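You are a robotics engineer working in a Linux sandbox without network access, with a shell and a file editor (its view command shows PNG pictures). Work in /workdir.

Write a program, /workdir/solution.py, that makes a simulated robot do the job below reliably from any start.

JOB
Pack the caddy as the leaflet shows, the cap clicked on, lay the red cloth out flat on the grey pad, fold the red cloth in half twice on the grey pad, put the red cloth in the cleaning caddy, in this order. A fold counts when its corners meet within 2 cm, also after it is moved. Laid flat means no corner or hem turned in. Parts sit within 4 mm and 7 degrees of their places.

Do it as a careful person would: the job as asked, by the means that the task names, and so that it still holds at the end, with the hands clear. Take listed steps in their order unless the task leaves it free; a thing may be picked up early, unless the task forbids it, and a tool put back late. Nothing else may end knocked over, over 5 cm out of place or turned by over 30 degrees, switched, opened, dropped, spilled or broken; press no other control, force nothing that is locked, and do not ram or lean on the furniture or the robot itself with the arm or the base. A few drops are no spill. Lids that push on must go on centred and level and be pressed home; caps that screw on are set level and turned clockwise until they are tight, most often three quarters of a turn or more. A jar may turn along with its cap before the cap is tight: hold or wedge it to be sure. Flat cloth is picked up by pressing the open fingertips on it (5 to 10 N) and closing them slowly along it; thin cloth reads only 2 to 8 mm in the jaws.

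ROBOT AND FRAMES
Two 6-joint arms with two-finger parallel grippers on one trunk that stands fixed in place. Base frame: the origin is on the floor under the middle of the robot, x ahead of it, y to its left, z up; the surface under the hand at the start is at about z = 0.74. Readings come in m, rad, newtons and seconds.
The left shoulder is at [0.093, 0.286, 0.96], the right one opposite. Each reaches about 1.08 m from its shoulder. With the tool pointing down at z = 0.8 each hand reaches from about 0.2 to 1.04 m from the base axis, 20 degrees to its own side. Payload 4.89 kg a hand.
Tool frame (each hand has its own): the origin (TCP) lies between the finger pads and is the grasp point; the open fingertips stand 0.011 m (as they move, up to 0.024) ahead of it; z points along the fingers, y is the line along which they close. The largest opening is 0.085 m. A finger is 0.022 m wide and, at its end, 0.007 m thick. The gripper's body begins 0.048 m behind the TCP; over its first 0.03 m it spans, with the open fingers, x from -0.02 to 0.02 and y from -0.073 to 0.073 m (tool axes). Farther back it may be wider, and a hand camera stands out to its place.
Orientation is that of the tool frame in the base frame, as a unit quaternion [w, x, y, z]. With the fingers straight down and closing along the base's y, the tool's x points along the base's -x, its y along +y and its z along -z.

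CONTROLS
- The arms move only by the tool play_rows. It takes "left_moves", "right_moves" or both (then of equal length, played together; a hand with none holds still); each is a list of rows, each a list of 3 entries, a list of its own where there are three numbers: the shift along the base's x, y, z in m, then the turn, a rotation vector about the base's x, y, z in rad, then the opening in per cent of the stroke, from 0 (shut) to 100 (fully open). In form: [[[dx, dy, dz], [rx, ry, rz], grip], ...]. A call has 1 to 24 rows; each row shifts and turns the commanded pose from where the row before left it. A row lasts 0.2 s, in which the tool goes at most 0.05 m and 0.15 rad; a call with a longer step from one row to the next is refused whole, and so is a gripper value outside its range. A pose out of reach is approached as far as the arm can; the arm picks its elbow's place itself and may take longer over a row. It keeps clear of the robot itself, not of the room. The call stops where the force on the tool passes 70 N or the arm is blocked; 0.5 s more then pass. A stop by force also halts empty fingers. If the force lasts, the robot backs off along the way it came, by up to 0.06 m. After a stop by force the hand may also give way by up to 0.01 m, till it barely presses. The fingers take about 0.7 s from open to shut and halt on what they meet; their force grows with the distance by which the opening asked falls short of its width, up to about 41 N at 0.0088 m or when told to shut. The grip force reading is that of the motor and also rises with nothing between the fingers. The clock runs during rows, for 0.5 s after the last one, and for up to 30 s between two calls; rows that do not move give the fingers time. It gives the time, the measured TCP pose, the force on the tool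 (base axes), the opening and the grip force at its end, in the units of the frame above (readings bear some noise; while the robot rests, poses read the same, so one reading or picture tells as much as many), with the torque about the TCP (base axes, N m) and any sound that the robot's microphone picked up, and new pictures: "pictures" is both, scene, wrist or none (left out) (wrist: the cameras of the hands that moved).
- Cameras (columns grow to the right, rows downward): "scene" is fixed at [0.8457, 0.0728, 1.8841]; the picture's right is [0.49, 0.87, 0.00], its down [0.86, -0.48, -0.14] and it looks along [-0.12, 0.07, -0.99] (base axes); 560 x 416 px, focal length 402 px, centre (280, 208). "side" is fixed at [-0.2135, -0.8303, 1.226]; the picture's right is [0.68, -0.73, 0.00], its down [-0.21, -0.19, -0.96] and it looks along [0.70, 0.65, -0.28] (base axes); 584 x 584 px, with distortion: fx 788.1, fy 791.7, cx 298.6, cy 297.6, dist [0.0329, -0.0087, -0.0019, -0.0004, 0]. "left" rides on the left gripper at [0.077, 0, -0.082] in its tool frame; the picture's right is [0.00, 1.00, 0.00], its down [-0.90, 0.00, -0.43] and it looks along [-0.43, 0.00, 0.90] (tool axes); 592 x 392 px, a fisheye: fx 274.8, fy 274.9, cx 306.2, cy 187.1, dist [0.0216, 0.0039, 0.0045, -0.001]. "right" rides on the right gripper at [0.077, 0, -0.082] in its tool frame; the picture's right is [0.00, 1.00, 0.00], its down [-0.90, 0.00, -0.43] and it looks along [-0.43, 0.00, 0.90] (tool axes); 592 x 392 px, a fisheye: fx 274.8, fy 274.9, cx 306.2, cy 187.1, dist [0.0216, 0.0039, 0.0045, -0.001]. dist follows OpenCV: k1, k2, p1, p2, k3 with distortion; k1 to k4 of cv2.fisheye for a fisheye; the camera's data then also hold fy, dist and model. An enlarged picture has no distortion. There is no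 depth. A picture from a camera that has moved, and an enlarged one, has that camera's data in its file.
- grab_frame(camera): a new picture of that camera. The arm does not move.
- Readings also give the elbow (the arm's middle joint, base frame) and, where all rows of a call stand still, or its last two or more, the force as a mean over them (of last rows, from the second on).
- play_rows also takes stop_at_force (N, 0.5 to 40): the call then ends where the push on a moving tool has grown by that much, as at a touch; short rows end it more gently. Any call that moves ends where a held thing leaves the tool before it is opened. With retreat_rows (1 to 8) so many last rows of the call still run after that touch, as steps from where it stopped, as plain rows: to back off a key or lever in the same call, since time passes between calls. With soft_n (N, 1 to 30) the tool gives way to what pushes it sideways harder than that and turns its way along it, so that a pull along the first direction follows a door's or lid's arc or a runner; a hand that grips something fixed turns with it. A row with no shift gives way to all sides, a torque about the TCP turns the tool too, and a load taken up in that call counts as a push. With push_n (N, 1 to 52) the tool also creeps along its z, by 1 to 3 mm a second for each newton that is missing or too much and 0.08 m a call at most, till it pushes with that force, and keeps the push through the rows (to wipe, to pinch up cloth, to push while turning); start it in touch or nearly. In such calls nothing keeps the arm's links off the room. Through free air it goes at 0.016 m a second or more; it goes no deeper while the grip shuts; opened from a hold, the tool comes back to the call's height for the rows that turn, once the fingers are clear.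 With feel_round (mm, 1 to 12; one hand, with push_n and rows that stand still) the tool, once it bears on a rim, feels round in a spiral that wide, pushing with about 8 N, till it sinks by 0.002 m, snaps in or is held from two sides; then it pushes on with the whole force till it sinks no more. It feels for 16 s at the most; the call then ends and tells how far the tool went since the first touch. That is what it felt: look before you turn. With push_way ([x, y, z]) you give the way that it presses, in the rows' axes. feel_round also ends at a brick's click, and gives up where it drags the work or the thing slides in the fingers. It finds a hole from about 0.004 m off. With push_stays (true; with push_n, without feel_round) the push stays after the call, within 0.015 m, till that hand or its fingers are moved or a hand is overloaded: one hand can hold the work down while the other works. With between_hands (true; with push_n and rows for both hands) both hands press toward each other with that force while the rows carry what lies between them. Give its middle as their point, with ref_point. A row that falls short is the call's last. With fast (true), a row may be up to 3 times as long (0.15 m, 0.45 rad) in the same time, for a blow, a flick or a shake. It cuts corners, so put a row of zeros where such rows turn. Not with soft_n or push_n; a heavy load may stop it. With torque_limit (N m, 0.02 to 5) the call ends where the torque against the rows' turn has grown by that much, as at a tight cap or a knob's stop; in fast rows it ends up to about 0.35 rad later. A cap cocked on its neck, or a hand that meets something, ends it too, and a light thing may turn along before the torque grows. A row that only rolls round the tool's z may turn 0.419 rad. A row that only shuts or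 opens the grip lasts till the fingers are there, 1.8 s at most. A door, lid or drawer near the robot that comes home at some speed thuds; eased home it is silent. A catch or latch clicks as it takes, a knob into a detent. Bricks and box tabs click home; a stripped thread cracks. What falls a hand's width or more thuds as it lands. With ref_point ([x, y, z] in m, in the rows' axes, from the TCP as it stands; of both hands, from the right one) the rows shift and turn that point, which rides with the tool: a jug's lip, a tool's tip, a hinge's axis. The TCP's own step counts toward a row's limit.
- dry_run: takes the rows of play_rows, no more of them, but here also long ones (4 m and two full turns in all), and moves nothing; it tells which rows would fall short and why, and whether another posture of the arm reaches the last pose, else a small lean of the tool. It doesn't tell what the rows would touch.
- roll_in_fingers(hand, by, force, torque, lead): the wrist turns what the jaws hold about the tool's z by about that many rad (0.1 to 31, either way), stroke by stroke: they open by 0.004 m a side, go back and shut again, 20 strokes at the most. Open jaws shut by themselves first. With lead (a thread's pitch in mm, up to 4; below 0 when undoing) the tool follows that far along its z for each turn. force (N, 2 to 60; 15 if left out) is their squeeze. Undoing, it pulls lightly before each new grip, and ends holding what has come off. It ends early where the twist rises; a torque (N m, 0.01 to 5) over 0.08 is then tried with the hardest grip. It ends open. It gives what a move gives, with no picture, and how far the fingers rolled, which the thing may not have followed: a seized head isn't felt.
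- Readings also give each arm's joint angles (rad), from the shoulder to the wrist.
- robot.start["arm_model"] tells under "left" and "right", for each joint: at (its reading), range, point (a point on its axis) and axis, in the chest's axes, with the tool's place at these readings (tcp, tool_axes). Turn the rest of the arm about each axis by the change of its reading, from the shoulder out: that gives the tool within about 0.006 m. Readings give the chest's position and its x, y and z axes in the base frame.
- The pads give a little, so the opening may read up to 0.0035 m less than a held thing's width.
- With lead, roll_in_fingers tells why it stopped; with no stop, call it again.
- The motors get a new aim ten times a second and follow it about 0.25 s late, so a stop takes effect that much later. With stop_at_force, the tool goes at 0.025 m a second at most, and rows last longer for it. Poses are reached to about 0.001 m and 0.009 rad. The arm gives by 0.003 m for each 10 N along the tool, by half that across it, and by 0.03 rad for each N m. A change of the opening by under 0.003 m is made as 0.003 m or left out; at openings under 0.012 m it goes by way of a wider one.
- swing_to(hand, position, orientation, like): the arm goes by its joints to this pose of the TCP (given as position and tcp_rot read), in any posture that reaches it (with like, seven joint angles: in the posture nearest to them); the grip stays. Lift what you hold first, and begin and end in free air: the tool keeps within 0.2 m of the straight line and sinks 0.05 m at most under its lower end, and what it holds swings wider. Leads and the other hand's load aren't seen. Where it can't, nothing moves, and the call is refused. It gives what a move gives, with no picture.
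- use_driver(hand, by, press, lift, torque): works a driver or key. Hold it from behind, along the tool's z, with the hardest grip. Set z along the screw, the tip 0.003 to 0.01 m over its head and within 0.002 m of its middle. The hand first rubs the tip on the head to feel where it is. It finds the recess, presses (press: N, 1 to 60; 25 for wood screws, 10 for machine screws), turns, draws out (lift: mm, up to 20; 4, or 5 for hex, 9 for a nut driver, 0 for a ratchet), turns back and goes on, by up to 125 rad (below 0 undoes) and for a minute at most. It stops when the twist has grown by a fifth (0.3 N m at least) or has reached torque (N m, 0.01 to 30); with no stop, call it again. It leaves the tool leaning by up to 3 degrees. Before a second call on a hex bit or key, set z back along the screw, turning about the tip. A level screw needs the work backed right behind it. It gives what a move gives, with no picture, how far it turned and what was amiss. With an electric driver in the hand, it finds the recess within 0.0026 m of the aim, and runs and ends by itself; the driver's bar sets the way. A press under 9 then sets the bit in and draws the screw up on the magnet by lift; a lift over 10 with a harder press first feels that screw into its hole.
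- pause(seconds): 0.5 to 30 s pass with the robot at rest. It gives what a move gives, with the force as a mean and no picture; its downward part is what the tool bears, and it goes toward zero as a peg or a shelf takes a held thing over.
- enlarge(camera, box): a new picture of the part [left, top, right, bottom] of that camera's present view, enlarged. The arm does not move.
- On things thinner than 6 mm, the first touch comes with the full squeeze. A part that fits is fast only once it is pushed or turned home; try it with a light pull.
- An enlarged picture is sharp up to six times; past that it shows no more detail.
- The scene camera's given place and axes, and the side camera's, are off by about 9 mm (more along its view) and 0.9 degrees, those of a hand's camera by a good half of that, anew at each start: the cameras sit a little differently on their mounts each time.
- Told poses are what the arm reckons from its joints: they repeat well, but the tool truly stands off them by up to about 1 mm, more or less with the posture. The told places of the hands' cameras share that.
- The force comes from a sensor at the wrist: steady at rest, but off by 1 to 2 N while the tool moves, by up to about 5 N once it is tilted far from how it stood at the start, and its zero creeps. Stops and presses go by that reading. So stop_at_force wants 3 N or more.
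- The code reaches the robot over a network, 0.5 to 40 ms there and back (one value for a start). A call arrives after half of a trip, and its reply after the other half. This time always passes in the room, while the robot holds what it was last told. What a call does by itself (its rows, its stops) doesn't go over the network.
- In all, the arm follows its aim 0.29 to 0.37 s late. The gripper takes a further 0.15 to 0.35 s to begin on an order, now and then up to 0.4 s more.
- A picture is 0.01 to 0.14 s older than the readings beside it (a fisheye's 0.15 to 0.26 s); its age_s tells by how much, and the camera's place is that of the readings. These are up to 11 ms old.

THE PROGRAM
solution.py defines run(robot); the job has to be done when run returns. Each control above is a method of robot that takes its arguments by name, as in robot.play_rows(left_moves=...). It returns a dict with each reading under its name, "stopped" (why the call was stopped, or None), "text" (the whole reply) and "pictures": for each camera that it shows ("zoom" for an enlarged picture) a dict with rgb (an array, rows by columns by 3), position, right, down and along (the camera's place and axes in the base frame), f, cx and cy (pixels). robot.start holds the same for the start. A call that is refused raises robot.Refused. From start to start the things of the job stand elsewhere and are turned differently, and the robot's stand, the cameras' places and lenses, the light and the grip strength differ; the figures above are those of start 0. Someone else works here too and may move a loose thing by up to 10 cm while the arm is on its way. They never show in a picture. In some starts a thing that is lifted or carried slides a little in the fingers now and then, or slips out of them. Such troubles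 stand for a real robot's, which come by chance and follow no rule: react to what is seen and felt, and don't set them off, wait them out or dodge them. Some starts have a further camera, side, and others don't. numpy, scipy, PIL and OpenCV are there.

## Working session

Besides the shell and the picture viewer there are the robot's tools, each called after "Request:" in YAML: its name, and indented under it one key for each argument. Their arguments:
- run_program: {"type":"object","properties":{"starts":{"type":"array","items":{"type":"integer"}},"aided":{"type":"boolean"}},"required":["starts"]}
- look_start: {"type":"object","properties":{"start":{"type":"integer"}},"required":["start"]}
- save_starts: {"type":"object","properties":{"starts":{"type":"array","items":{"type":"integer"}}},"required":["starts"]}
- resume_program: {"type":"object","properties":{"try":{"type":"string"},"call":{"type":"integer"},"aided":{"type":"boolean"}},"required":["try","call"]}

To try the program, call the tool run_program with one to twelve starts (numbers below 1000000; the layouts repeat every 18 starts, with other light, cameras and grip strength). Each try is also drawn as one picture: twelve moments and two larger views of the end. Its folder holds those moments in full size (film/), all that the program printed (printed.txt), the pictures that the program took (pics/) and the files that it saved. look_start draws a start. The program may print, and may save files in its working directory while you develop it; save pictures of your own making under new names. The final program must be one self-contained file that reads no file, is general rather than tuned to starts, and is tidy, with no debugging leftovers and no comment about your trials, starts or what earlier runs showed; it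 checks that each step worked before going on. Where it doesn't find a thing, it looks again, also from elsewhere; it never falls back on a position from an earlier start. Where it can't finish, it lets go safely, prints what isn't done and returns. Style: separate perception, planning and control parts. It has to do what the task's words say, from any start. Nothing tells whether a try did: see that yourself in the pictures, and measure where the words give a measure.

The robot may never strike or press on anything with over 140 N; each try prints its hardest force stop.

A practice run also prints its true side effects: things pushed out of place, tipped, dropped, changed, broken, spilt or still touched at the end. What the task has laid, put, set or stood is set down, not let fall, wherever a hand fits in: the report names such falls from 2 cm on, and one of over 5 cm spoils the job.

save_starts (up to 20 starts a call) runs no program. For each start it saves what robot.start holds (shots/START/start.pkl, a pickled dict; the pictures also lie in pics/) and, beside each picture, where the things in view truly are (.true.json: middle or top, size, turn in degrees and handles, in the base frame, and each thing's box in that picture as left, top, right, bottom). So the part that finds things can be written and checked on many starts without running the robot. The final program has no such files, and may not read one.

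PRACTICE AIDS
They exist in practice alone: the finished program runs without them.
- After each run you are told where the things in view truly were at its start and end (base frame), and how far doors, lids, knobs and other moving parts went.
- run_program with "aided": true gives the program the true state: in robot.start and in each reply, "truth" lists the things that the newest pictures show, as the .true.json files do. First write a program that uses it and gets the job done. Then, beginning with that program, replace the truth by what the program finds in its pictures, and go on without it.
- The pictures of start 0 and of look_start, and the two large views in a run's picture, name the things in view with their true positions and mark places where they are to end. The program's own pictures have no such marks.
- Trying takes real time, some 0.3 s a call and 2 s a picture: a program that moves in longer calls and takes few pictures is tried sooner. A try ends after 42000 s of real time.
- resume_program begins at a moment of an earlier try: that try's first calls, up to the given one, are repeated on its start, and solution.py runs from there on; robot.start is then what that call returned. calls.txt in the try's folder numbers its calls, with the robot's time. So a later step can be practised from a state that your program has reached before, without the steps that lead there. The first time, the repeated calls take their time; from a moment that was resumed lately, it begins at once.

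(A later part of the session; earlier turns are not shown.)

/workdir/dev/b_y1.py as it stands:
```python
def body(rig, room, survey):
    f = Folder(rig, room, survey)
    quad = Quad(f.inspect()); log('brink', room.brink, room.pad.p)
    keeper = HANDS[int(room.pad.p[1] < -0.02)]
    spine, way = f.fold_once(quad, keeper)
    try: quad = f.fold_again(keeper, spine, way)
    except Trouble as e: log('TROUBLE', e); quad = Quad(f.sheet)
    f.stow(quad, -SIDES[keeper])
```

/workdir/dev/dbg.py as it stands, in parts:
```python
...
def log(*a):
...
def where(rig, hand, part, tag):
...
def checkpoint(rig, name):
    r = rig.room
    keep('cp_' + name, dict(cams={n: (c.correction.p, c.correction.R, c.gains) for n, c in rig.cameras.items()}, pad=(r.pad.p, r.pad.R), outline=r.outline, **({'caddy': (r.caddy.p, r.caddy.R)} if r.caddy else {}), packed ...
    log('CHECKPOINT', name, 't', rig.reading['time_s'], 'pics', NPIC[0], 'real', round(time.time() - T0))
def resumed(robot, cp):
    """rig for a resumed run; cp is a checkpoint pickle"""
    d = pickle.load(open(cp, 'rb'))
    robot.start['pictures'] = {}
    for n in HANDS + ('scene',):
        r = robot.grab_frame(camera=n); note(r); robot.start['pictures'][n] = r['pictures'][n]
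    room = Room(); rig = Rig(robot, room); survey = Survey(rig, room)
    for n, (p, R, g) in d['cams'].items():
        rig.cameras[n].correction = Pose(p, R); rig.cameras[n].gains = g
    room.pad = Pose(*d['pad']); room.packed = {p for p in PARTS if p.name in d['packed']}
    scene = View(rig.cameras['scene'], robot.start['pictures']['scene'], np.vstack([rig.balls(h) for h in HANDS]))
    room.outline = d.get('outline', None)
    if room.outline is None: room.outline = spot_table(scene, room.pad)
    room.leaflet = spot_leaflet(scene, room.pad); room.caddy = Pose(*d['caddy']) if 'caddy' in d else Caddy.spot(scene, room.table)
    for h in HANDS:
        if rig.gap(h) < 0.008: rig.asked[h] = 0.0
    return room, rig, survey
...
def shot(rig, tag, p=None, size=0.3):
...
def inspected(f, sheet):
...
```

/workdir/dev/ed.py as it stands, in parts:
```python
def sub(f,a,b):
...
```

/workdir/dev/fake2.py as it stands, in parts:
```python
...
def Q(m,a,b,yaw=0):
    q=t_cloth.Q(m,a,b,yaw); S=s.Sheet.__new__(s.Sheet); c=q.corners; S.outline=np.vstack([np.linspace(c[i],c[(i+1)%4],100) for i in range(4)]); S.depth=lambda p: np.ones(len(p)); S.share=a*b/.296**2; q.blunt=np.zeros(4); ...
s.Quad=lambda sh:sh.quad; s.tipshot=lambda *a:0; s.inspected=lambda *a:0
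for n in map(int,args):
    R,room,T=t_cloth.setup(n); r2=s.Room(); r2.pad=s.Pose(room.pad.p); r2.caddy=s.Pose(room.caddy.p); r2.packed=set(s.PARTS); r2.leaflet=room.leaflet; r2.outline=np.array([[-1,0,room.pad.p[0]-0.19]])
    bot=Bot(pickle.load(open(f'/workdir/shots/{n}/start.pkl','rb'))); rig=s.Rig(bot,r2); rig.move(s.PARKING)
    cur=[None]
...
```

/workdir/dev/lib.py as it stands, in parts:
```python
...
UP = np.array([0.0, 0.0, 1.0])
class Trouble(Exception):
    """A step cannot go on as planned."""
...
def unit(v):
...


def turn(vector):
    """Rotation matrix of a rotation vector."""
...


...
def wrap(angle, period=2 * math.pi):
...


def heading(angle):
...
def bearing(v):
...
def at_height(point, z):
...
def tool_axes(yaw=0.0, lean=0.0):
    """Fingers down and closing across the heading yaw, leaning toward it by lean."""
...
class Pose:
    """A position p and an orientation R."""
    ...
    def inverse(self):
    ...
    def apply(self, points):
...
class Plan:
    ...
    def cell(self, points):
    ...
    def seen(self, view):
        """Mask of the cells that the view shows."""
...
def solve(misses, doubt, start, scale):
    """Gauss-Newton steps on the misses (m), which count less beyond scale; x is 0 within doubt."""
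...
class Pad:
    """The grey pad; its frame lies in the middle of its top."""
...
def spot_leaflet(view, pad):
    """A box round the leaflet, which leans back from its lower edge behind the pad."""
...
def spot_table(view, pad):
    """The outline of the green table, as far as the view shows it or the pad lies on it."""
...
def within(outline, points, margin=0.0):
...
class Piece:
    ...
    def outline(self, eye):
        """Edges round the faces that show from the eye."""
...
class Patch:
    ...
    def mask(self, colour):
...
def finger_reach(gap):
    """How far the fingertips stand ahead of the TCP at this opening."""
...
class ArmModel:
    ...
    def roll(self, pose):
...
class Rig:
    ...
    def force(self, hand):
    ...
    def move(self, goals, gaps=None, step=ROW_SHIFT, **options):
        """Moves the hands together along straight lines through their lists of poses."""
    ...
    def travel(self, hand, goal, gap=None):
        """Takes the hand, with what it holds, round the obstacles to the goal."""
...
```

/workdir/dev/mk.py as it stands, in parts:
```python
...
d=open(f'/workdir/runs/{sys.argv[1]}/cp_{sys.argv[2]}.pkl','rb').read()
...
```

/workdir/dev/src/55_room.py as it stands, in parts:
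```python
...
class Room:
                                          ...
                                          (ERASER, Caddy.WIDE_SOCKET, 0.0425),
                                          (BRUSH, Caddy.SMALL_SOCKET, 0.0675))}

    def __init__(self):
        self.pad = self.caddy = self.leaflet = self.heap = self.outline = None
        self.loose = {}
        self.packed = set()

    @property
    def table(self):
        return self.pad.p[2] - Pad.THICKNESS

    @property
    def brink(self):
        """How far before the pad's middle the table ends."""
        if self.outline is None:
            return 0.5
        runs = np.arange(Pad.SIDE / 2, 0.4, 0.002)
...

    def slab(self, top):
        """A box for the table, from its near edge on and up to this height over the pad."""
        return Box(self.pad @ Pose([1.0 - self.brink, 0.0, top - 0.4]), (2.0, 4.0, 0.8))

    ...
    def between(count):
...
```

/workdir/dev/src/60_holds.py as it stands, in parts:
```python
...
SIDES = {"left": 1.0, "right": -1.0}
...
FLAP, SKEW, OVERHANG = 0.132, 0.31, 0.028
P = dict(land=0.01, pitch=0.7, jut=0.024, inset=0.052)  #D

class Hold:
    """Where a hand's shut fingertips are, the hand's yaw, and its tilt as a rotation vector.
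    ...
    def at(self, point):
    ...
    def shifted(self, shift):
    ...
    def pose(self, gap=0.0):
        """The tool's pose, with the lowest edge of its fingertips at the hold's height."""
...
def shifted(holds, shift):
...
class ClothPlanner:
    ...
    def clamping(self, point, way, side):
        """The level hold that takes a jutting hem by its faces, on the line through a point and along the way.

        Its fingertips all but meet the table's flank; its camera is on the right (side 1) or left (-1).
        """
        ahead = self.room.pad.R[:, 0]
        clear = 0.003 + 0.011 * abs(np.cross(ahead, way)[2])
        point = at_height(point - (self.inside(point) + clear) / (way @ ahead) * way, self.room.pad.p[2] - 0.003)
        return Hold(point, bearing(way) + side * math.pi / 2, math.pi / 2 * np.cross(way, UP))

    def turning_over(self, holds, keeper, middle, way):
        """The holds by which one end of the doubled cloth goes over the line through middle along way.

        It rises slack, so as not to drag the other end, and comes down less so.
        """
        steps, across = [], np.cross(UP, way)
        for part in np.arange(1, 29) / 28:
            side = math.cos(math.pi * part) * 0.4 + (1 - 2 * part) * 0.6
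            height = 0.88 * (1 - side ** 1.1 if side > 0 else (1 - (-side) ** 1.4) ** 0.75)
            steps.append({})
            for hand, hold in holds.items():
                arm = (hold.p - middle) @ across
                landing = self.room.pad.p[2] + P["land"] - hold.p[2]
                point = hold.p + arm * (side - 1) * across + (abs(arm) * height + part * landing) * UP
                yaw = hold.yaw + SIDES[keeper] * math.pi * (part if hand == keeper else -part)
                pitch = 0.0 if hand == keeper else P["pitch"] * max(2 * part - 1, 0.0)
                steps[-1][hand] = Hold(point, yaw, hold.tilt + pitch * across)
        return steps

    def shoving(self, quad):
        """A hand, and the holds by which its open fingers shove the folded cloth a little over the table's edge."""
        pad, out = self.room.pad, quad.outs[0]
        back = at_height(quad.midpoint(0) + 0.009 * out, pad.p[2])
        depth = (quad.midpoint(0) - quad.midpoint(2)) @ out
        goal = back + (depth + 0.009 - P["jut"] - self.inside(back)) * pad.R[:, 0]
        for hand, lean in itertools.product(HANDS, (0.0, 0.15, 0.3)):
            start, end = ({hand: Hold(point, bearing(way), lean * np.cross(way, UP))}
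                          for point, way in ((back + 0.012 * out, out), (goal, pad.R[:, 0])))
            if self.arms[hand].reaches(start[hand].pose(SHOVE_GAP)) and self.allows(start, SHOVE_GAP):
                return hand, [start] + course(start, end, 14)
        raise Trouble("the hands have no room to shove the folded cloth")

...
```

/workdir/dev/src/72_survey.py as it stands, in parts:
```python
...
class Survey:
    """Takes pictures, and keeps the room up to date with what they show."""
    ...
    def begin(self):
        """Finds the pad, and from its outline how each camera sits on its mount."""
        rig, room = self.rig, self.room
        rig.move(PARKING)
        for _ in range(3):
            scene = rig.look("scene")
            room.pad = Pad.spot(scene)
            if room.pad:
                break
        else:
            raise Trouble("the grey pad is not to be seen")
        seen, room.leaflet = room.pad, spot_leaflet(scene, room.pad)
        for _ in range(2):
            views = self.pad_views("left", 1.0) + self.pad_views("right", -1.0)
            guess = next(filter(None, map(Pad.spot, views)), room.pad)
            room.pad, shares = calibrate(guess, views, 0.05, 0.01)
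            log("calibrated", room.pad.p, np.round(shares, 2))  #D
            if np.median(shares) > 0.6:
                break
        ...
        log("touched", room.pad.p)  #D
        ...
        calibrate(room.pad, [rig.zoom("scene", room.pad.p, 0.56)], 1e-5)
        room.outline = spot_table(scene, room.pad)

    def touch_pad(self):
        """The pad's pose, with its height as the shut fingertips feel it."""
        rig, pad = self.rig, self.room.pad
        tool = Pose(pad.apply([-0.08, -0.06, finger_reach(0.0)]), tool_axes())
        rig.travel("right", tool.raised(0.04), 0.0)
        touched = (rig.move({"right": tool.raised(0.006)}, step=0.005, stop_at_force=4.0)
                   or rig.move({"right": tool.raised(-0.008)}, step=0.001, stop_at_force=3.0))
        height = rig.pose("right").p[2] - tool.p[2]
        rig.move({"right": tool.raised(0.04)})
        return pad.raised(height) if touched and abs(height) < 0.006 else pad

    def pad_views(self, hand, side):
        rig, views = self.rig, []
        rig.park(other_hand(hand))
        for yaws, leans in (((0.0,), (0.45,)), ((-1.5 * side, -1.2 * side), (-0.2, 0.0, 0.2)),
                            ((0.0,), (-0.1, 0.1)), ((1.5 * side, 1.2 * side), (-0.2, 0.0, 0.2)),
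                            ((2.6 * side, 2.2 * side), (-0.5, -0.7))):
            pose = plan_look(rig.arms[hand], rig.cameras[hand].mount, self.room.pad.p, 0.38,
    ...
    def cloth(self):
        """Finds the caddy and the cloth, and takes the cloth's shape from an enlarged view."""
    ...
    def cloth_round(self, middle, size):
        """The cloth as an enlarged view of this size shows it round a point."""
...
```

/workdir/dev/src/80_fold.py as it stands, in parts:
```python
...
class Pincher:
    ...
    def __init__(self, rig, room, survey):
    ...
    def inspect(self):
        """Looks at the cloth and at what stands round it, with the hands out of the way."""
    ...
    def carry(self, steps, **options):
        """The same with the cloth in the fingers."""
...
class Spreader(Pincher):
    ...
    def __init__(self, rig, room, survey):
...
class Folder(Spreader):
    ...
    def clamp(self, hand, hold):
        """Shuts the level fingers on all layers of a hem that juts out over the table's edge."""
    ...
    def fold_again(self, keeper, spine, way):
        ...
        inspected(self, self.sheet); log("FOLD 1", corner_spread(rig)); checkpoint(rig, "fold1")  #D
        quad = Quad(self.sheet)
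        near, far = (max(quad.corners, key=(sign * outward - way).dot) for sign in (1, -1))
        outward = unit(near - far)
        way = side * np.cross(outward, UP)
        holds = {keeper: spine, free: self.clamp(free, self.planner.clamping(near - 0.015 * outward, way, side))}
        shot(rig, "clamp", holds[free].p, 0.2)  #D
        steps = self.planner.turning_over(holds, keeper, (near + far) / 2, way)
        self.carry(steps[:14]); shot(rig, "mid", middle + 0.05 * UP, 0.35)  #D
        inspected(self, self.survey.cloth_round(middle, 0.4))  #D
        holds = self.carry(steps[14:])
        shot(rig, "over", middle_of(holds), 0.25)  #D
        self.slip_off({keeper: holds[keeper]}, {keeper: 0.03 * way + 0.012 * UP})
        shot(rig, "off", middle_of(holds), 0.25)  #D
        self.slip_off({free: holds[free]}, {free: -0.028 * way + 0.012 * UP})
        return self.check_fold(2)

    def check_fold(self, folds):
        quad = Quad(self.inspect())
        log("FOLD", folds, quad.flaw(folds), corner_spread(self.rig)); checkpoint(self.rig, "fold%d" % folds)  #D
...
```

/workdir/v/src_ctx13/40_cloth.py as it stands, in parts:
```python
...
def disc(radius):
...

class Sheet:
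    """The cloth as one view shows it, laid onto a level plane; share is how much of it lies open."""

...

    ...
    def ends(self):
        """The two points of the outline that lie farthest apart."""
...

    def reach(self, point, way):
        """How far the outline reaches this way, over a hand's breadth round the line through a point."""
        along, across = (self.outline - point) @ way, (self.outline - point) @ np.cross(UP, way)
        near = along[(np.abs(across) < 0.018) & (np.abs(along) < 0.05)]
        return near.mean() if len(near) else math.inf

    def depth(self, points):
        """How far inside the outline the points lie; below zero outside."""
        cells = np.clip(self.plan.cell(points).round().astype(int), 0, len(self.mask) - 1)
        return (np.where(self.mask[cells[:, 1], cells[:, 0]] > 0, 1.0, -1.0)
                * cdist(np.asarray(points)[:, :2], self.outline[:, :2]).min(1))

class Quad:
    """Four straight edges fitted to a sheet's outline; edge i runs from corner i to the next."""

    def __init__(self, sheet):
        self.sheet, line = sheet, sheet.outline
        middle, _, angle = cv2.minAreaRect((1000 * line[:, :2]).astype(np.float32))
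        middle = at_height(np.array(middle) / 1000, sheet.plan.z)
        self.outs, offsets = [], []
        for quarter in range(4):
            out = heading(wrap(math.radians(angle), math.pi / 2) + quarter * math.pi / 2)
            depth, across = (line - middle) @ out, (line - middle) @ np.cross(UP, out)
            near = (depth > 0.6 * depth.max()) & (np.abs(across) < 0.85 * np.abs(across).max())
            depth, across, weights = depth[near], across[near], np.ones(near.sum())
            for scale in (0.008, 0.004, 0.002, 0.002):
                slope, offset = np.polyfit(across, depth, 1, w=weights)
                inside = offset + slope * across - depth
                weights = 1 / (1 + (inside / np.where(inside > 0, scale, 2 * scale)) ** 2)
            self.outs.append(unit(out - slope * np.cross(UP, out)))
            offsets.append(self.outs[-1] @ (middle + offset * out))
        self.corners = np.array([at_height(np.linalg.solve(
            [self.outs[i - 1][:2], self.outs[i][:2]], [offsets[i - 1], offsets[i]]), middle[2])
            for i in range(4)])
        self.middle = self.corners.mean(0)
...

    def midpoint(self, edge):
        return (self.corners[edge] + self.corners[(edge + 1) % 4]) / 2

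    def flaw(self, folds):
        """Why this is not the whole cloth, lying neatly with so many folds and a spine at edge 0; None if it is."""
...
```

View /workdir/v/a.png

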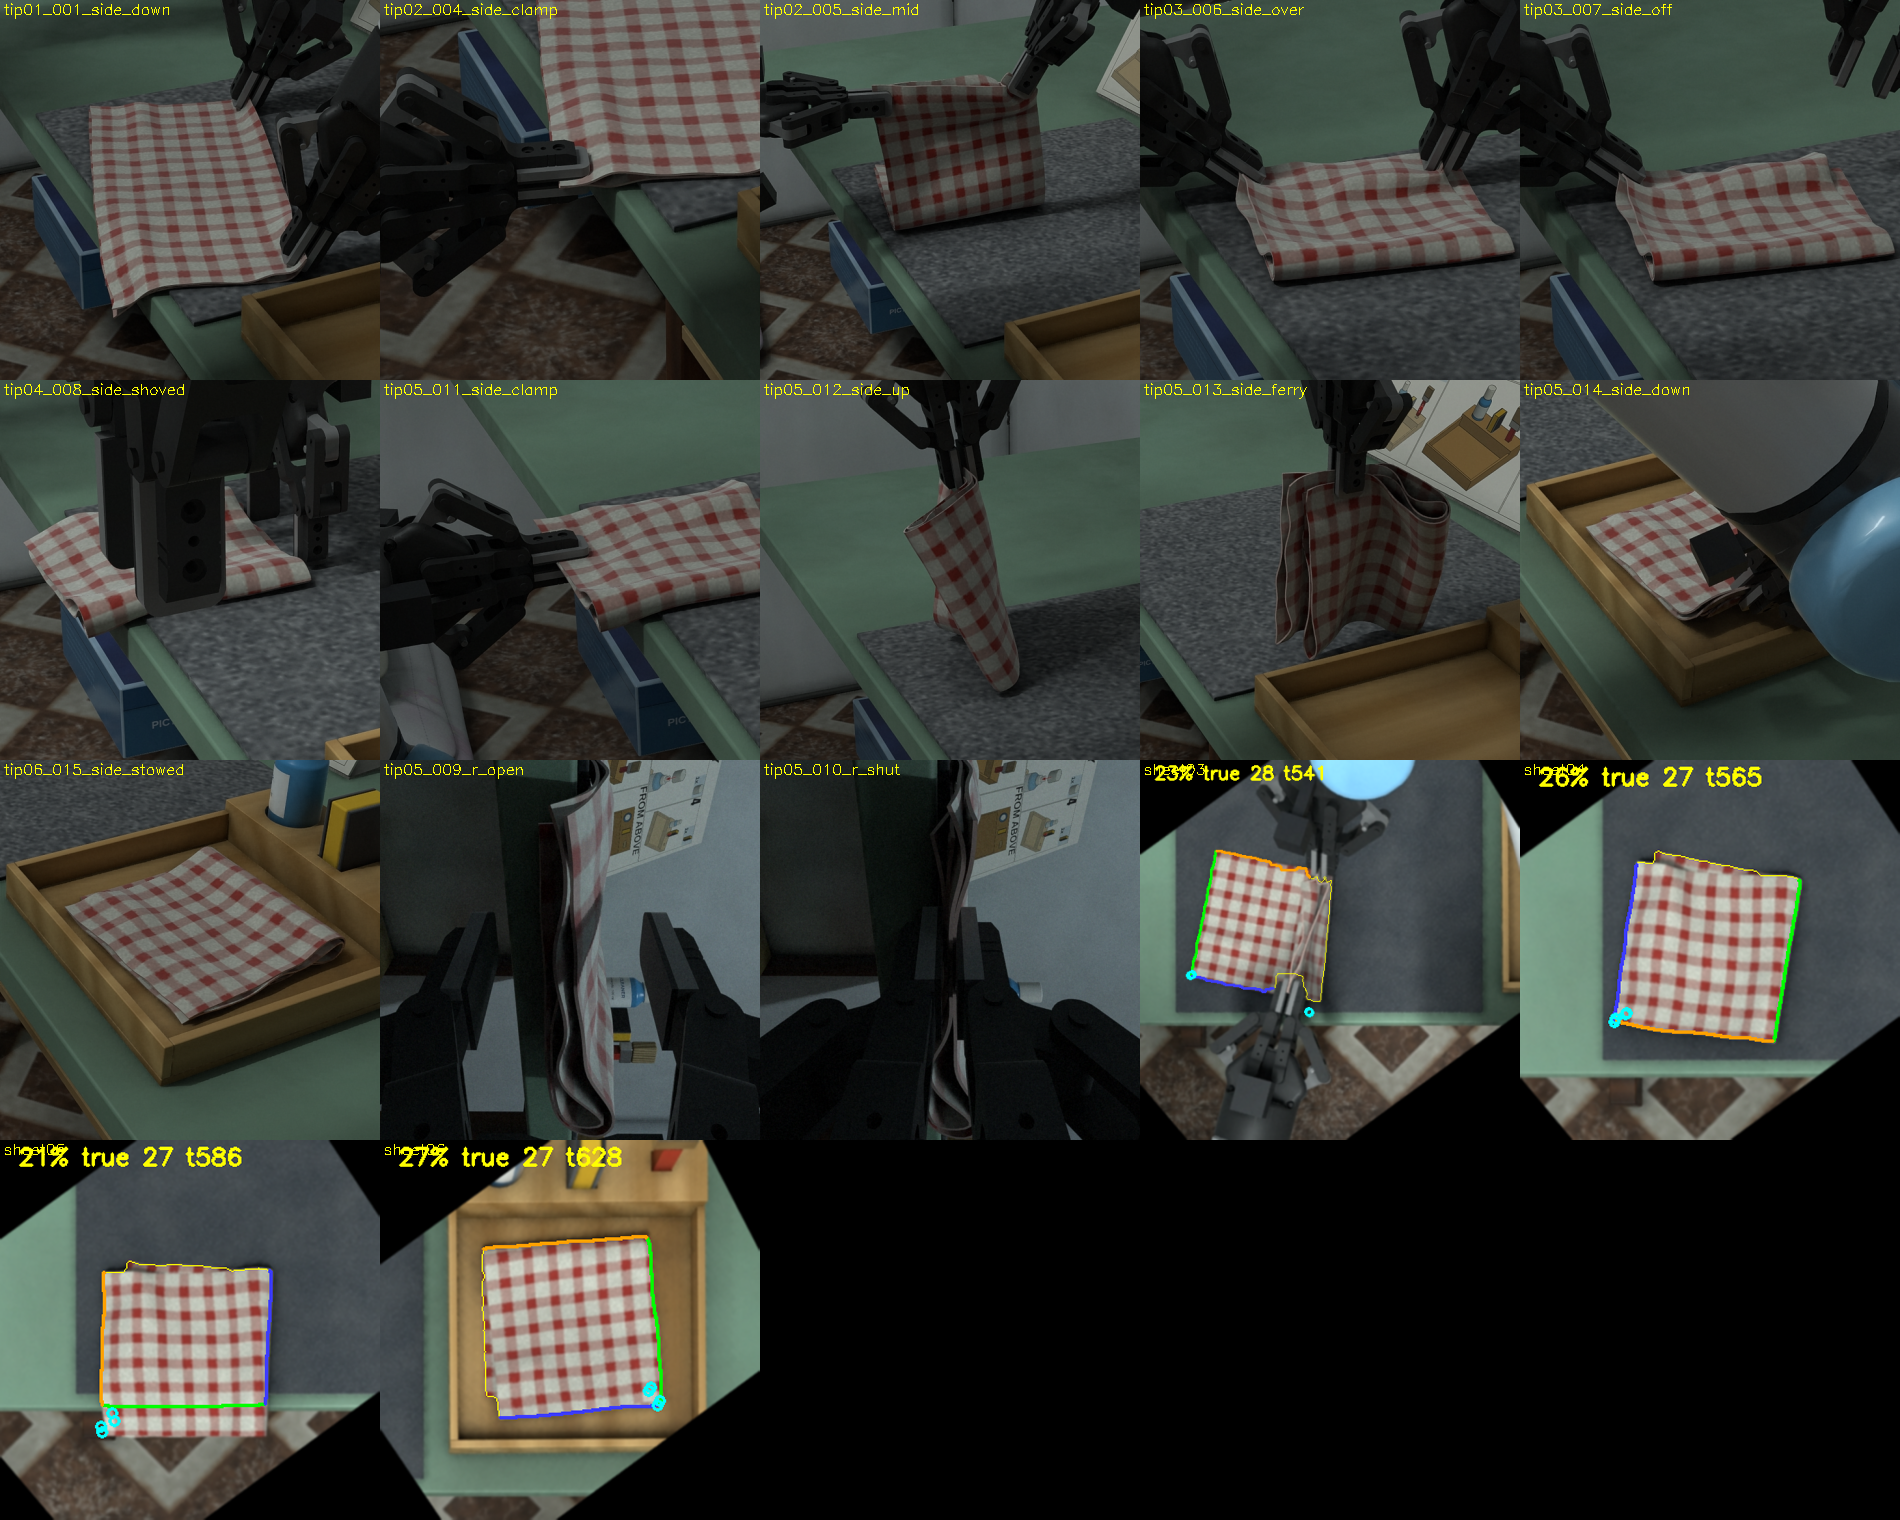

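```bash
cd /workdir/dev; d=/workdir/runs/045_start9; python3 mont.py ../v/a.png 3 620 $d/tip02_005_side_mid.png $d/tip03_006_side_over.png $d/tip03_007_side_off.png $d/sheet02.png $d/sheet03.png $d/sheet04.png; awk '/SHOT down/{p=1} p{print} /CHECKPOINT fold2/{exit}' $d/log.txt | cut -c1-200
```

```text
  SHOT down 0.5 [[647, 128, 745], [566, -157, 722], [565, -157, 730], [648, 126, 749]] 0.762 ['l gap 2.9 gf 4', 'r gap 2.3 gf 21']
    t512.7 3  l [0.7796 0.0665 0.7777] gap 22.0 gf 0 F [ 1.2 -0.5 -1.5]  
    t514.6 6  l [0.8183 0.0536 0.7737] gap 22.0 gf 0 F [ 1.2 -1.3 -0.9]  
    t515.5 1  l [0.8183 0.0554 0.8122] gap 22.0 gf 0 F [ 1.8 -1.1 -0.8]  
    t521.2 33  l [ 0.59   -0.0693  0.841 ] gap 50.0 gf 0 F [ 0.3  0.  -0.3]  
    t523.8 33  l [ 0.5015 -0.1182  0.7447] gap 50.0 gf 0 F [1.  0.2 1.7]  
SHEET 2  area 0.479 true 0.51 [[647, 128, 745], [566, -157, 723], [565, -156, 730], [648, 126, 749]] hems ['264/243', '193/166', '149/136', '110/73'] t525 real 401
  QUAD [[696, -201], [788, 82], [641, 130], [564, -157]] len [298. 154. 297. 139.] blunt [ 4.  1.  6. 26.] dents [19.  6. 21. 21.] bulge 4
FOLD 1 pairs 01 297 12 7 23 295 30 5 02 296 13 296
CHECKPOINT fold1 t 524.8 pics 4 real 401
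    t526.0 1  l [ 0.4998 -0.1241  0.7379] gap 50.0 gf 0 F [ 0.8 -0.5  1. ]  
    t529.2 6 {'stop_at_force': 6.0} l [ 0.5582 -0.1394  0.7378] gap 50.0 gf 0 F [0.  0.2 0.8]  
    t533.0 8  l [ 0.5584 -0.14    0.7435] gap 13.7 gf 0 F [-0.1 -1.   0.1]  
    t534.3 1  l [ 0.5585 -0.14    0.7435] gap 2.3 gf 21 F [-0.3 -1.   0.2]  
  PINCHED ['l gap 2.3 gf 21']
  SHOT clamp 0.51 [[647, 128, 745], [562, -157, 743], [563, -157, 744], [648, 126, 749]] 0.762 ['l gap 2.3 gf 21', 'r gap 2.3 gf 21']
    t540.1 14  r [ 0.7355 -0.0485  0.8978] gap 2.3 gf 20 F [-1.6  0.7  0.8] l [ 0.593  -0.0111  0.8748] gap 2.3 gf 21 F [ 3.5 -1.6  0.7]  
  SHOT mid 0.28 [[643, 124, 745], [600, -14, 892], [601, -13, 889], [644, 122, 749]] 0.895 ['l gap 2.3 gf 20', 'r gap 2.3 gf 21']
SHEET 3  area 0.234 true 0.28 [[643, 124, 745], [600, -14, 892], [601, -13, 889], [644, 122, 749]] hems ['149/137', '124/82', '100/65', '149/27'] t541 real 546
  QUAD [[752, -39], [790, 94], [637, 125], [620, -27]] len [138. 157. 153. 132.] blunt [1. 3. 6. 1.] dents [ 4.  5. 21.  1.] bulge 8
    t545.0 14  r [0.77   0.0791 0.7779] gap 2.9 gf 21 F [-0.9  0.3  3. ] l [0.6319 0.1164 0.771 ] gap 2.3 gf 21 F [ 3.6 -0.2  0.1]  
  SHOT over 0.26 [[642, 121, 745], [643, 132, 766], [641, 127, 766], [643, 119, 748]] 0.768 ['l gap 2.3 gf 21', 'r gap 2.9 gf 21']
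    t547.4 3  r [0.7696 0.0796 0.7806] gap 21.6 gf 0 F [ 1.  -0.2  1.1]  
    t549.3 6  r [0.7956 0.0727 0.7938] gap 21.6 gf 0 F [0.5 0.3 1.4]  
    t550.3 1  r [0.7966 0.0717 0.8337] gap 21.6 gf 0 F [ 1.2 -0.1  1.1]  
  SHOT off 0.26 [[641, 121, 745], [643, 132, 766], [641, 127, 766], [642, 119, 749]] 0.768 ['l gap 2.3 gf 21', 'r gap 21.6 gf 0']
    t552.6 3  l [0.6329 0.1164 0.7791] gap 21.6 gf 0 F [-0.3 -0.2 -0.3]  
    t554.6 6  l [0.6053 0.1235 0.7911] gap 21.6 gf 0 F [ 0.2 -0.1  0.3]  
    t555.5 1  l [0.6055 0.1236 0.8315] gap 21.6 gf 0 F [-0.6 -0.1 -0.1]  
    t559.3 15  l [0.4487 0.4989 1.0512] gap 21.6 gf 0 F [ 0.6 -1.  -0.6]  
    t564.1 20  r [ 0.4504 -0.5002  1.0499] gap 21.6 gf 0 F [-0.1  0.4  0.4]  
overview caddy err [-0.7 -1.5 -0.5] yaw 0.6/-90.0 heap (array([0.6989, 0.0461, 0.7697]), array([0.0707, 0.0797, 0.03  ]))
SHEET 4  area 0.256 true 0.27 [[641, 121, 745], [634, 131, 750], [637, 130, 745], [642, 120, 747]] hems ['148/124', '145/115', '143/109'] t565 real 666
  QUAD [[761, -36], [790, 109], [632, 132], [617, -12]] len [147. 159. 145. 146.] blunt [ 1. 12.  3.  1.] dents [11. 10.  3.  1.] bulge 2
FOLD 2 its sides measure [147, 159, 145, 146] mm pairs 01 13 12 6 23 11 30 2 02 10 13 14
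CHECKPOINT fold2 t 565.1 pics 10 real 666
```

View /workdir/v/a.png

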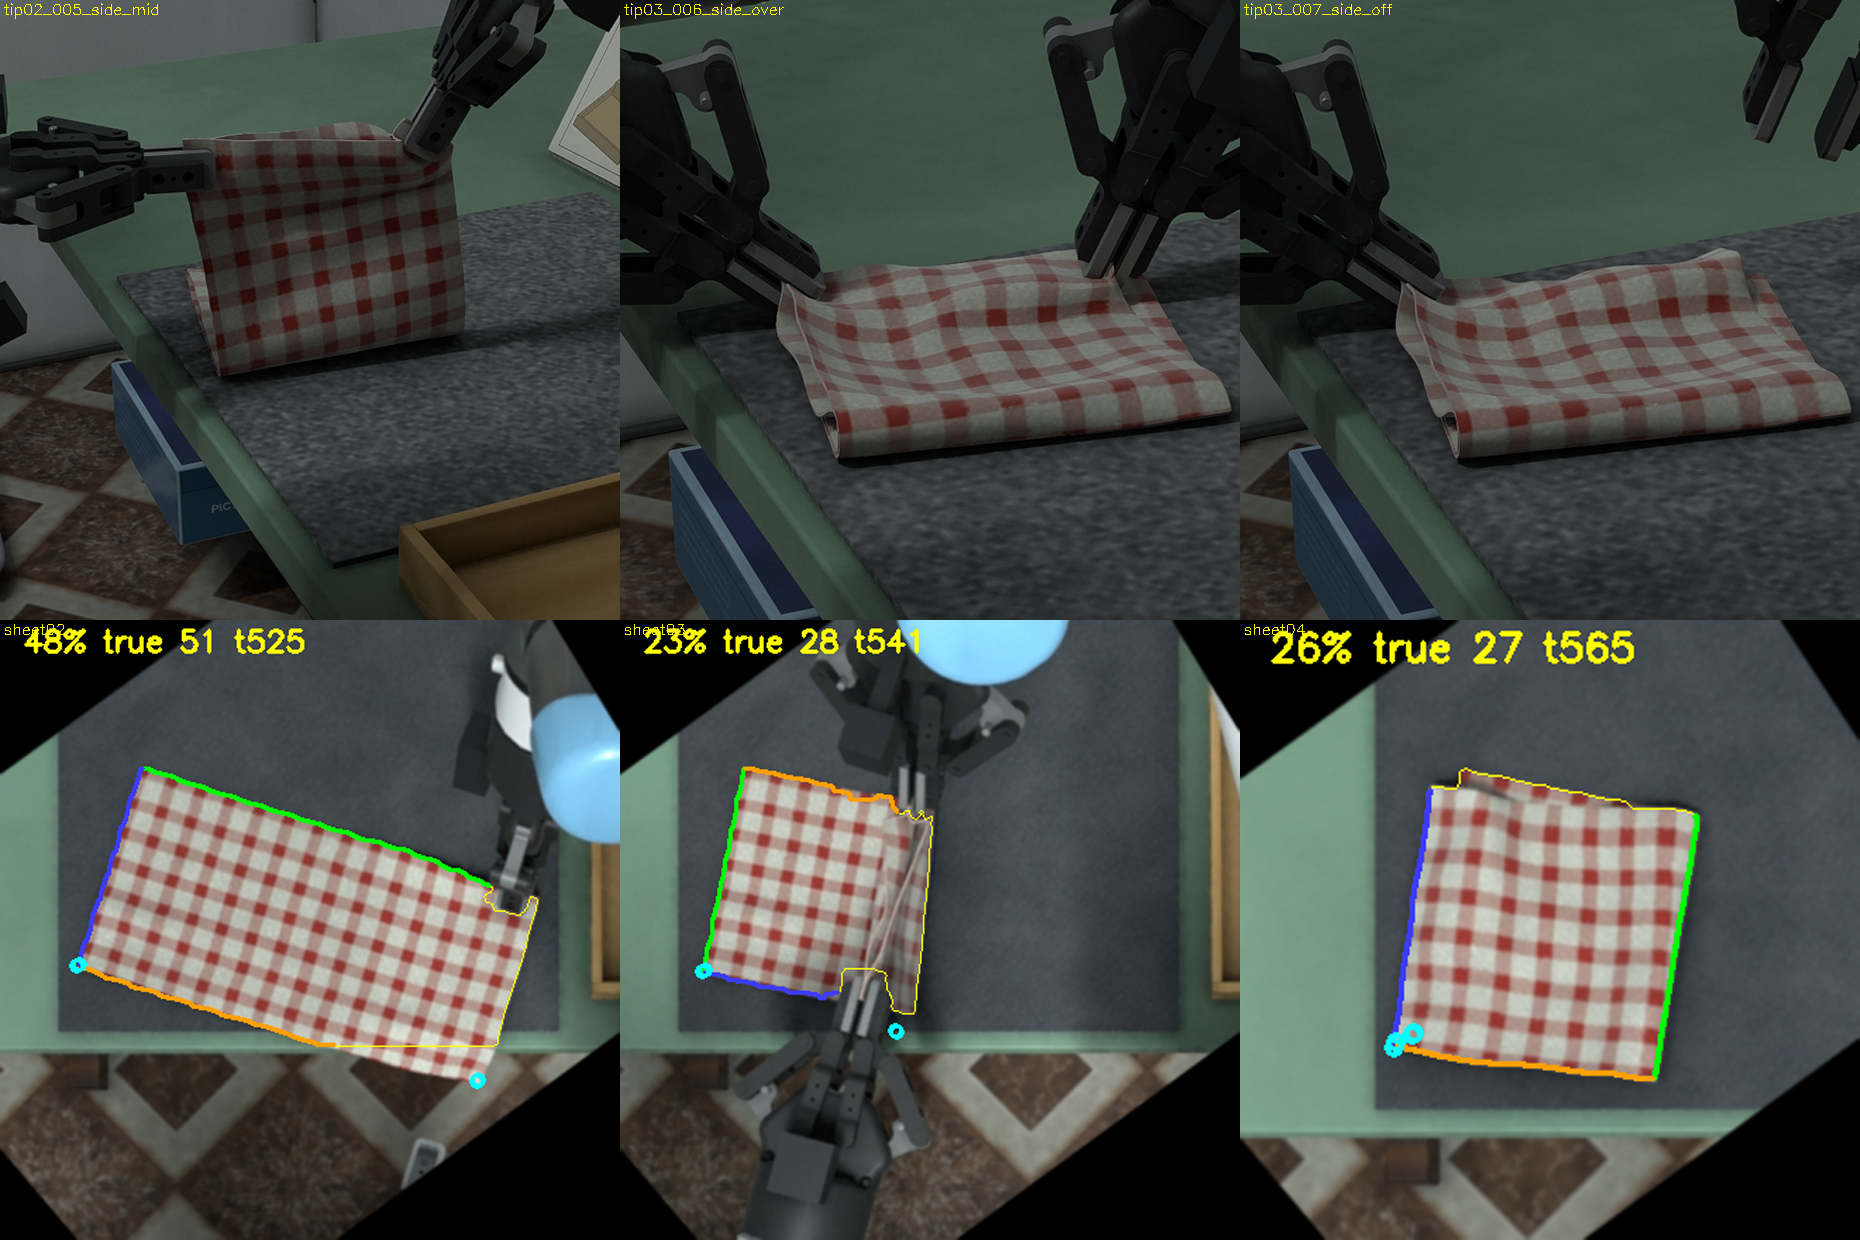

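```bash
cd /workdir/dev; python3 - <<'E'
from ed import *
sub('40_cloth.py','''class Sheet:
    """The cloth as one view''','''def straight_edge(points, origin, out):
    """The outward normal and the offset of the line through points that face about this way from the origin."""
    side = np.cross(UP, out)
    depth, across, weights = (points - origin) @ out, (points - origin) @ side, np.ones(len(points))
    if len(points) < 20:
        raise Trouble("an edge of the cloth is not to be seen")
    for scale in (0.008, 0.004, 0.002, 0.002):
        slope, offset = np.polyfit(across, depth, 1, w=weights)
        inside = offset + slope * across - depth
        weights = 1 / (1 + (inside / np.where(inside > 0, scale, 2 * scale)) ** 2)
    normal = unit(out - slope * side)
    return normal, normal @ (origin + offset * out)


def meeting(first, second, height):
    """Where two straight edges meet."""
    return at_height(np.linalg.solve([first[0][:2], second[0][:2]], [first[1], second[1]]), height)


class Sheet:
    """The cloth as one view''')
sub('40_cloth.py','''    def reach(self, point, way):
        """How far the outline reaches this way, over a hand's breadth round the line through a point."""
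        along, across = (self.outline - point) @ way, (self.outline - point) @ np.cross(UP, way)
        near = along[(np.abs(across) < 0.018) & (np.abs(along) < 0.05)]
        return near.mean() if len(near) else math.inf

    def depth(self, points):
        """How far inside the outline the points lie; below zero outside."""
        cells = np.clip(self.plan.cell(points).round().astype(int), 0, len(self.mask) - 1)
        return (np.where(self.mask[cells[:, 1], cells[:, 0]] > 0, 1.0, -1.0)
''','''    def at(self, layer, points):
        """What a layer of the plan holds at these points."""
        cells = np.clip(self.plan.cell(points).round().astype(int), 0, len(layer) - 1)
        return layer[cells[:, 1], cells[:, 0]]

    def in_view(self, points):
        """Which of the points are well away from the table's edge and from what hides the cloth."""
        return self.at(cv2.erode(self.seen.astype(np.uint8), disc(6)), points) > 0

    def end(self, corner, out, way):
        """The Pose of the doubled cloth's end that faces about out: at its corners, with x toward its spine."""
        line = self.outline[self.in_view(self.outline)]
        inward, onward = (corner - line) @ out, (line - corner) @ way
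        end = straight_edge(line[(np.abs(inward) < 0.025) & (np.abs(onward - 0.075) < 0.055)], corner, out)
        hem = straight_edge(line[(np.abs(onward) < 0.025) & (np.abs(inward - 0.05) < 0.03)], corner, -way)
        return Pose(meeting(end, hem, corner[2]), turn(UP * (bearing(way) + bearing(end[0]) - bearing(out))))

    def depth(self, points):
        """How far inside the outline the points lie; below zero outside."""
        return (np.where(self.at(self.mask, points) > 0, 1.0, -1.0)
''')
between('40_cloth.py','''    def __init__(self, sheet):
        self.sheet, line = sheet''','    def midpoint(','''    def __init__(self, sheet):
        self.sheet, line = sheet, sheet.outline[sheet.in_view(sheet.outline)]
        middle, _, angle = cv2.minAreaRect((1000 * sheet.outline[:, :2]).astype(np.float32))
        middle, edges = at_height(np.array(middle) / 1000, sheet.plan.z), []
        for quarter in range(4):
            out = heading(wrap(math.radians(angle), math.pi / 2) + quarter * math.pi / 2)
            depth, across = (line - middle) @ out, np.abs((line - middle) @ np.cross(UP, out))
            near = (depth > 0.6 * depth.max(initial=0.0)) & (across < 0.85 * across.max(initial=0.0))
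            edges.append(straight_edge(line[near], middle, out))
        self.outs, offsets = map(np.array, zip(*edges))
        self.corners = np.array([meeting(edges[i - 1], edges[i], middle[2]) for i in range(4)])
        self.middle = self.corners.mean(0)
        self.lengths = np.linalg.norm(np.roll(self.corners, -1, 0) - self.corners, axis=1)
        self.blunt = cdist(self.corners, sheet.outline).min(1) * sheet.in_view(self.corners)
        inside = offsets - line @ self.outs.T
        self.dents = np.array([inside[inside.argmin(1) == i, i].max(initial=0.0) for i in range(4)])
        self.bulge = -inside.min()

''')
between('60_holds.py','    def turning_over(','    def shoving(','''    def turning_over(self, holds, keeper, middle, way):
        """The holds by which one end of the doubled cloth goes over the line through middle along way.

        It rises slack, so as not to drag the other end, and comes down less so.
        """
        steps, across = [], np.cross(UP, way)
        for part in np.arange(1, 29) / 28:
            side = math.cos(math.pi * part) * 0.4 + (1 - 2 * part) * 0.6
            height = 1 - side ** 1.1 if side > 0 else (1 - (-side) ** 1.4) ** 0.75
            steps.append({})
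            for hand, hold in holds.items():
                arm = (hold.p - middle) @ across
                landing = self.room.pad.p[2] + P["land"] - hold.p[2]
                point = hold.p + arm * (side - 1) * across + (P["apex"][hand != keeper] * height + part * landing) * UP
                yaw = hold.yaw + SIDES[keeper] * math.pi * (part if hand == keeper else -part)
                pitch = 0.0 if hand == keeper else P["pitch"] * max(2 * part - 1, 0.0)
                steps[-1][hand] = Hold(point, yaw, hold.tilt + pitch * across)
        return steps

    @staticmethod
    def steered(steps, shifts):
        """The steps, bent more and more till the hands end shifted by that much."""
        return [{hand: hold.shifted(min(1.5 * (i + 1) / len(steps), 1.0) * shifts[hand])
                 for hand, hold in holds.items()} for i, holds in enumerate(steps)]

''')
sub('60_holds.py','P = dict(land=0.01,','P = dict(apex=(0.098, 0.117), bias=(0.003, 0.004), short=(0.004, 0.002), land=0.01,')
sub('60_holds.py','clear = 0.003 + 0.011','clear = 0.002 + 0.011')
between('80_fold.py','        quad = Quad(self.sheet)\n        near, far','        shot(rig, "over"','''        quad = Quad(self.sheet)
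        log("  flaw", quad.flaw(1))  #D
        near, far = (max(quad.corners, key=(sign * outward - way).dot) for sign in (1, -1))
        outward = unit(near - far)
        way = side * np.cross(outward, UP)
        lay = self.sheet.end(far, -outward, way)
        holds = {keeper: spine, free: self.clamp(free, self.planner.clamping(near - 0.015 * outward, way, side))}
        shot(rig, "clamp", holds[free].p, 0.2)  #D
        steps = self.planner.turning_over(holds, keeper, (near + far) / 2, way)
        self.carry(steps[:14])
        shot(rig, "mid", middle + 0.05 * UP, 0.35)  #D
        sheet = self.survey.cloth_round(at_height(far + 0.07 * (way + outward), middle[2]), 0.26)
        inspected(self, sheet)  #D
        crept = sheet.end(far, -outward, way) @ lay.inverse()
        log("  crept", lay.p, crept.apply(lay.p), np.degrees(bearing(crept.R[:, 0])))  #D
        holds = self.carry(self.planner.steered(steps[14:], {
            h: crept.apply(hold.p) - hold.p + P["bias"][h == free] * way + P["short"][h == free] * outward for h, hold in steps[-1].items()}))
''')
between('55_room.py','''    @property
    def brink''','    def slab(','')
sub('55_room.py','''        self.loose = {}
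''','''        self.brink = 0.5  # how far before the pad's middle the table ends
        self.loose = {}
''')
sub('72_survey.py','''        room.outline = spot_table(scene, room.pad)

''','''        room.outline = spot_table(scene, room.pad)
        runs = np.arange(Pad.SIDE / 2, 0.4, 0.002)
        room.brink = runs[within(room.outline, room.pad.apply(np.outer(runs, [-1, 0, 0])))].max(initial=runs[0])

    def touch_brink(self):
        """Feels with the side of the shut fingers just where the table ends."""
        rig, room = self.rig, self.room
        ahead = room.pad.R[:, 0]
        tool = Pose(room.pad.apply([-room.brink - 0.011, -0.05, finger_reach(0.0) - 0.018]),
                    tool_axes(bearing(ahead)))
        rig.travel("right", tool.shifted(-0.04 * ahead), 0.0)
        touched = (rig.move({"right": tool.shifted(-0.008 * ahead)}, step=0.005, stop_at_force=4.0)
                   or rig.move({"right": tool.shifted(0.012 * ahead)}, step=0.001, stop_at_force=3.0))
        if touched:
            room.brink -= (rig.pose("right").p - tool.p) @ ahead
        log("brink", touched, room.brink, room.pad.p[0] - room.brink, rig.force("right"))  #D
        rig.move({"right": tool.shifted(-0.04 * ahead)})

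''')
sub('/workdir/dev/dbg.py',"    room.leaflet = spot_leaflet(scene, room.pad); room.caddy","    room.brink = d.get('brink', 0.192)\n    room.leaflet = spot_leaflet(scene, room.pad); room.caddy")
sub('/workdir/dev/dbg.py',"outline=r.outline, **","outline=r.outline, brink=r.brink, **")
sub('/workdir/dev/b_y1.py',"    quad = Quad(f.inspect());","    survey.touch_brink(); quad = Quad(f.inspect());")
sub('/workdir/dev/fake2.py',"r2.outline=np.array([[-1,0,room.pad.p[0]-0.19]])","r2.outline=np.array([[-1,0,room.pad.p[0]-0.19]]); r2.brink=0.19")
sub('/workdir/dev/fake2.py',"S.quad=q;","S.quad=q; S.end=lambda c,o,w: s.Pose(c,s.turn(s.UP*s.bearing(w)));")
sub('/workdir/dev/fake2.py',"rig.move(s.PARKING)","rig.move(s.PARKING); s.Survey(rig,r2).touch_brink()")
E
python3 mk.py 031_start9 flat b_y1.py; python3 fake2.py 0 1 5 17 | grep -v tilts; sed -n 1,40p t_cloth.py
```

```text
3233 lines
0 [0.78  0.015 0.744] left ok 105 s
1 [ 0.78  -0.135  0.744] right ok 110 s
5 [ 0.83  -0.085  0.744] right ok 110 s
17 [ 0.83  -0.035  0.744] right ok 110 s
from t_hem import *
import time,lib
D=pickle.load(open('t/sheets0.pkl','rb'))
def moved(S,shift):
    S=copy.copy(S); S.plan=copy.copy(S.plan); S.plan.origin=S.plan.origin+shift[:2]; S.outline=S.outline+at_height(shift,0); return S
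class Q:
    def __init__(s,m,a,b,yaw=0):
        R=turn(UP*yaw); s.corners=m+np.array([[a,-b,0],[a,b,0],[-a,b,0],[-a,-b,0]])@R.T/2; s.outs=[R@heading(i*math.pi/2) for i in range(4)]; s.middle=m; s.lengths=np.array([b,a,b,a])
    def midpoint(s,e): return (s.corners[e]+s.corners[(e+1)%4])/2
def desc(c): return 'NONE' if c is None else 'cost %.1f %s %s'%(c.cost,'FLIP'*getattr(c,'flip',0),c.way[:2].round())+' '.join('%s %.2f>%.2f d%.0f'%(h[0],np.linalg.norm(x.tilt),np.linalg.norm(c.end[h].tilt),1000*x.draw) for h,x in c.start.items())
def setup(s):
    st=pickle.load(open(f'/workdir/shots/{s}/start.pkl','rb')); R=FakeRig(st); T={}
    for f in glob.glob(f'/workdir/shots/{s}/pics/*.true.json'):
        for t in json.load(open(f))['things']: T.setdefault(t['name'],{}).update(t)
    room=Room(); room.pad=Pose(T['grey pad']['top']); room.caddy=Pose(room.pad.p+[-0.01,-0.31,-0.004]); room.packed=set(PARTS); room.outline=np.array([[-1,0,room.pad.p[0]-0.19]])
    room.leaflet=Box(Pose(room.pad.apply([0.2,0,0]),turn([0,0.55,0]))@Pose([0.05,0,0.16]),(0.1,0.46,0.38))
    return R,room,T
if __name__=='__main__':
  SH={i:rebuild(D[i][2]) for i in (0,2,4,10,1,14,22)}
  for s in map(int,sys.argv[1:]):
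    R,room,T=setup(s); pl=ClothPlanner(R.arms,room); print(s,room.pad.p)
    for i,S in SH.items():
        m=np.array(T['red cloth']['centre']) if i in (0,2,4,10) else room.pad.p+[0,0.03,0]
        S=moved(S,m-S.outline.mean(0)); t0=time.time()
        for k,g in enumerate(spreading_grabs(S)):
            c=pl.spreading(g)
            if c and i!=22: break
            if i==22 and k<4: print('      hem',g.body.round(),desc(c))
            if i==22 and k==3: break
        print('  sheet',i,'grab',k,'unseen %.2f'%g.unseen,desc(c),'%.1fs'%(time.time()-t0))
    m=room.pad.p+[0,0.01,0.002]
    for tag,q,e in (('f1 side',Q(m,.296,.296),(1,3)),('f2 x',Q(m,.296,.148),(0,2)),('f1 x',Q(m,.296,.296),(0,2)),('f2 side',Q(m,.148,.296),(1,3))):
        t0=time.time(); print('  ',tag,desc(pl.folding(q,e)),'%.1fs'%(time.time()-t0))
    for sp in range(4): print('   stow',sp,desc(pl.stowing(Q(m,.148,.148),sp)))
```

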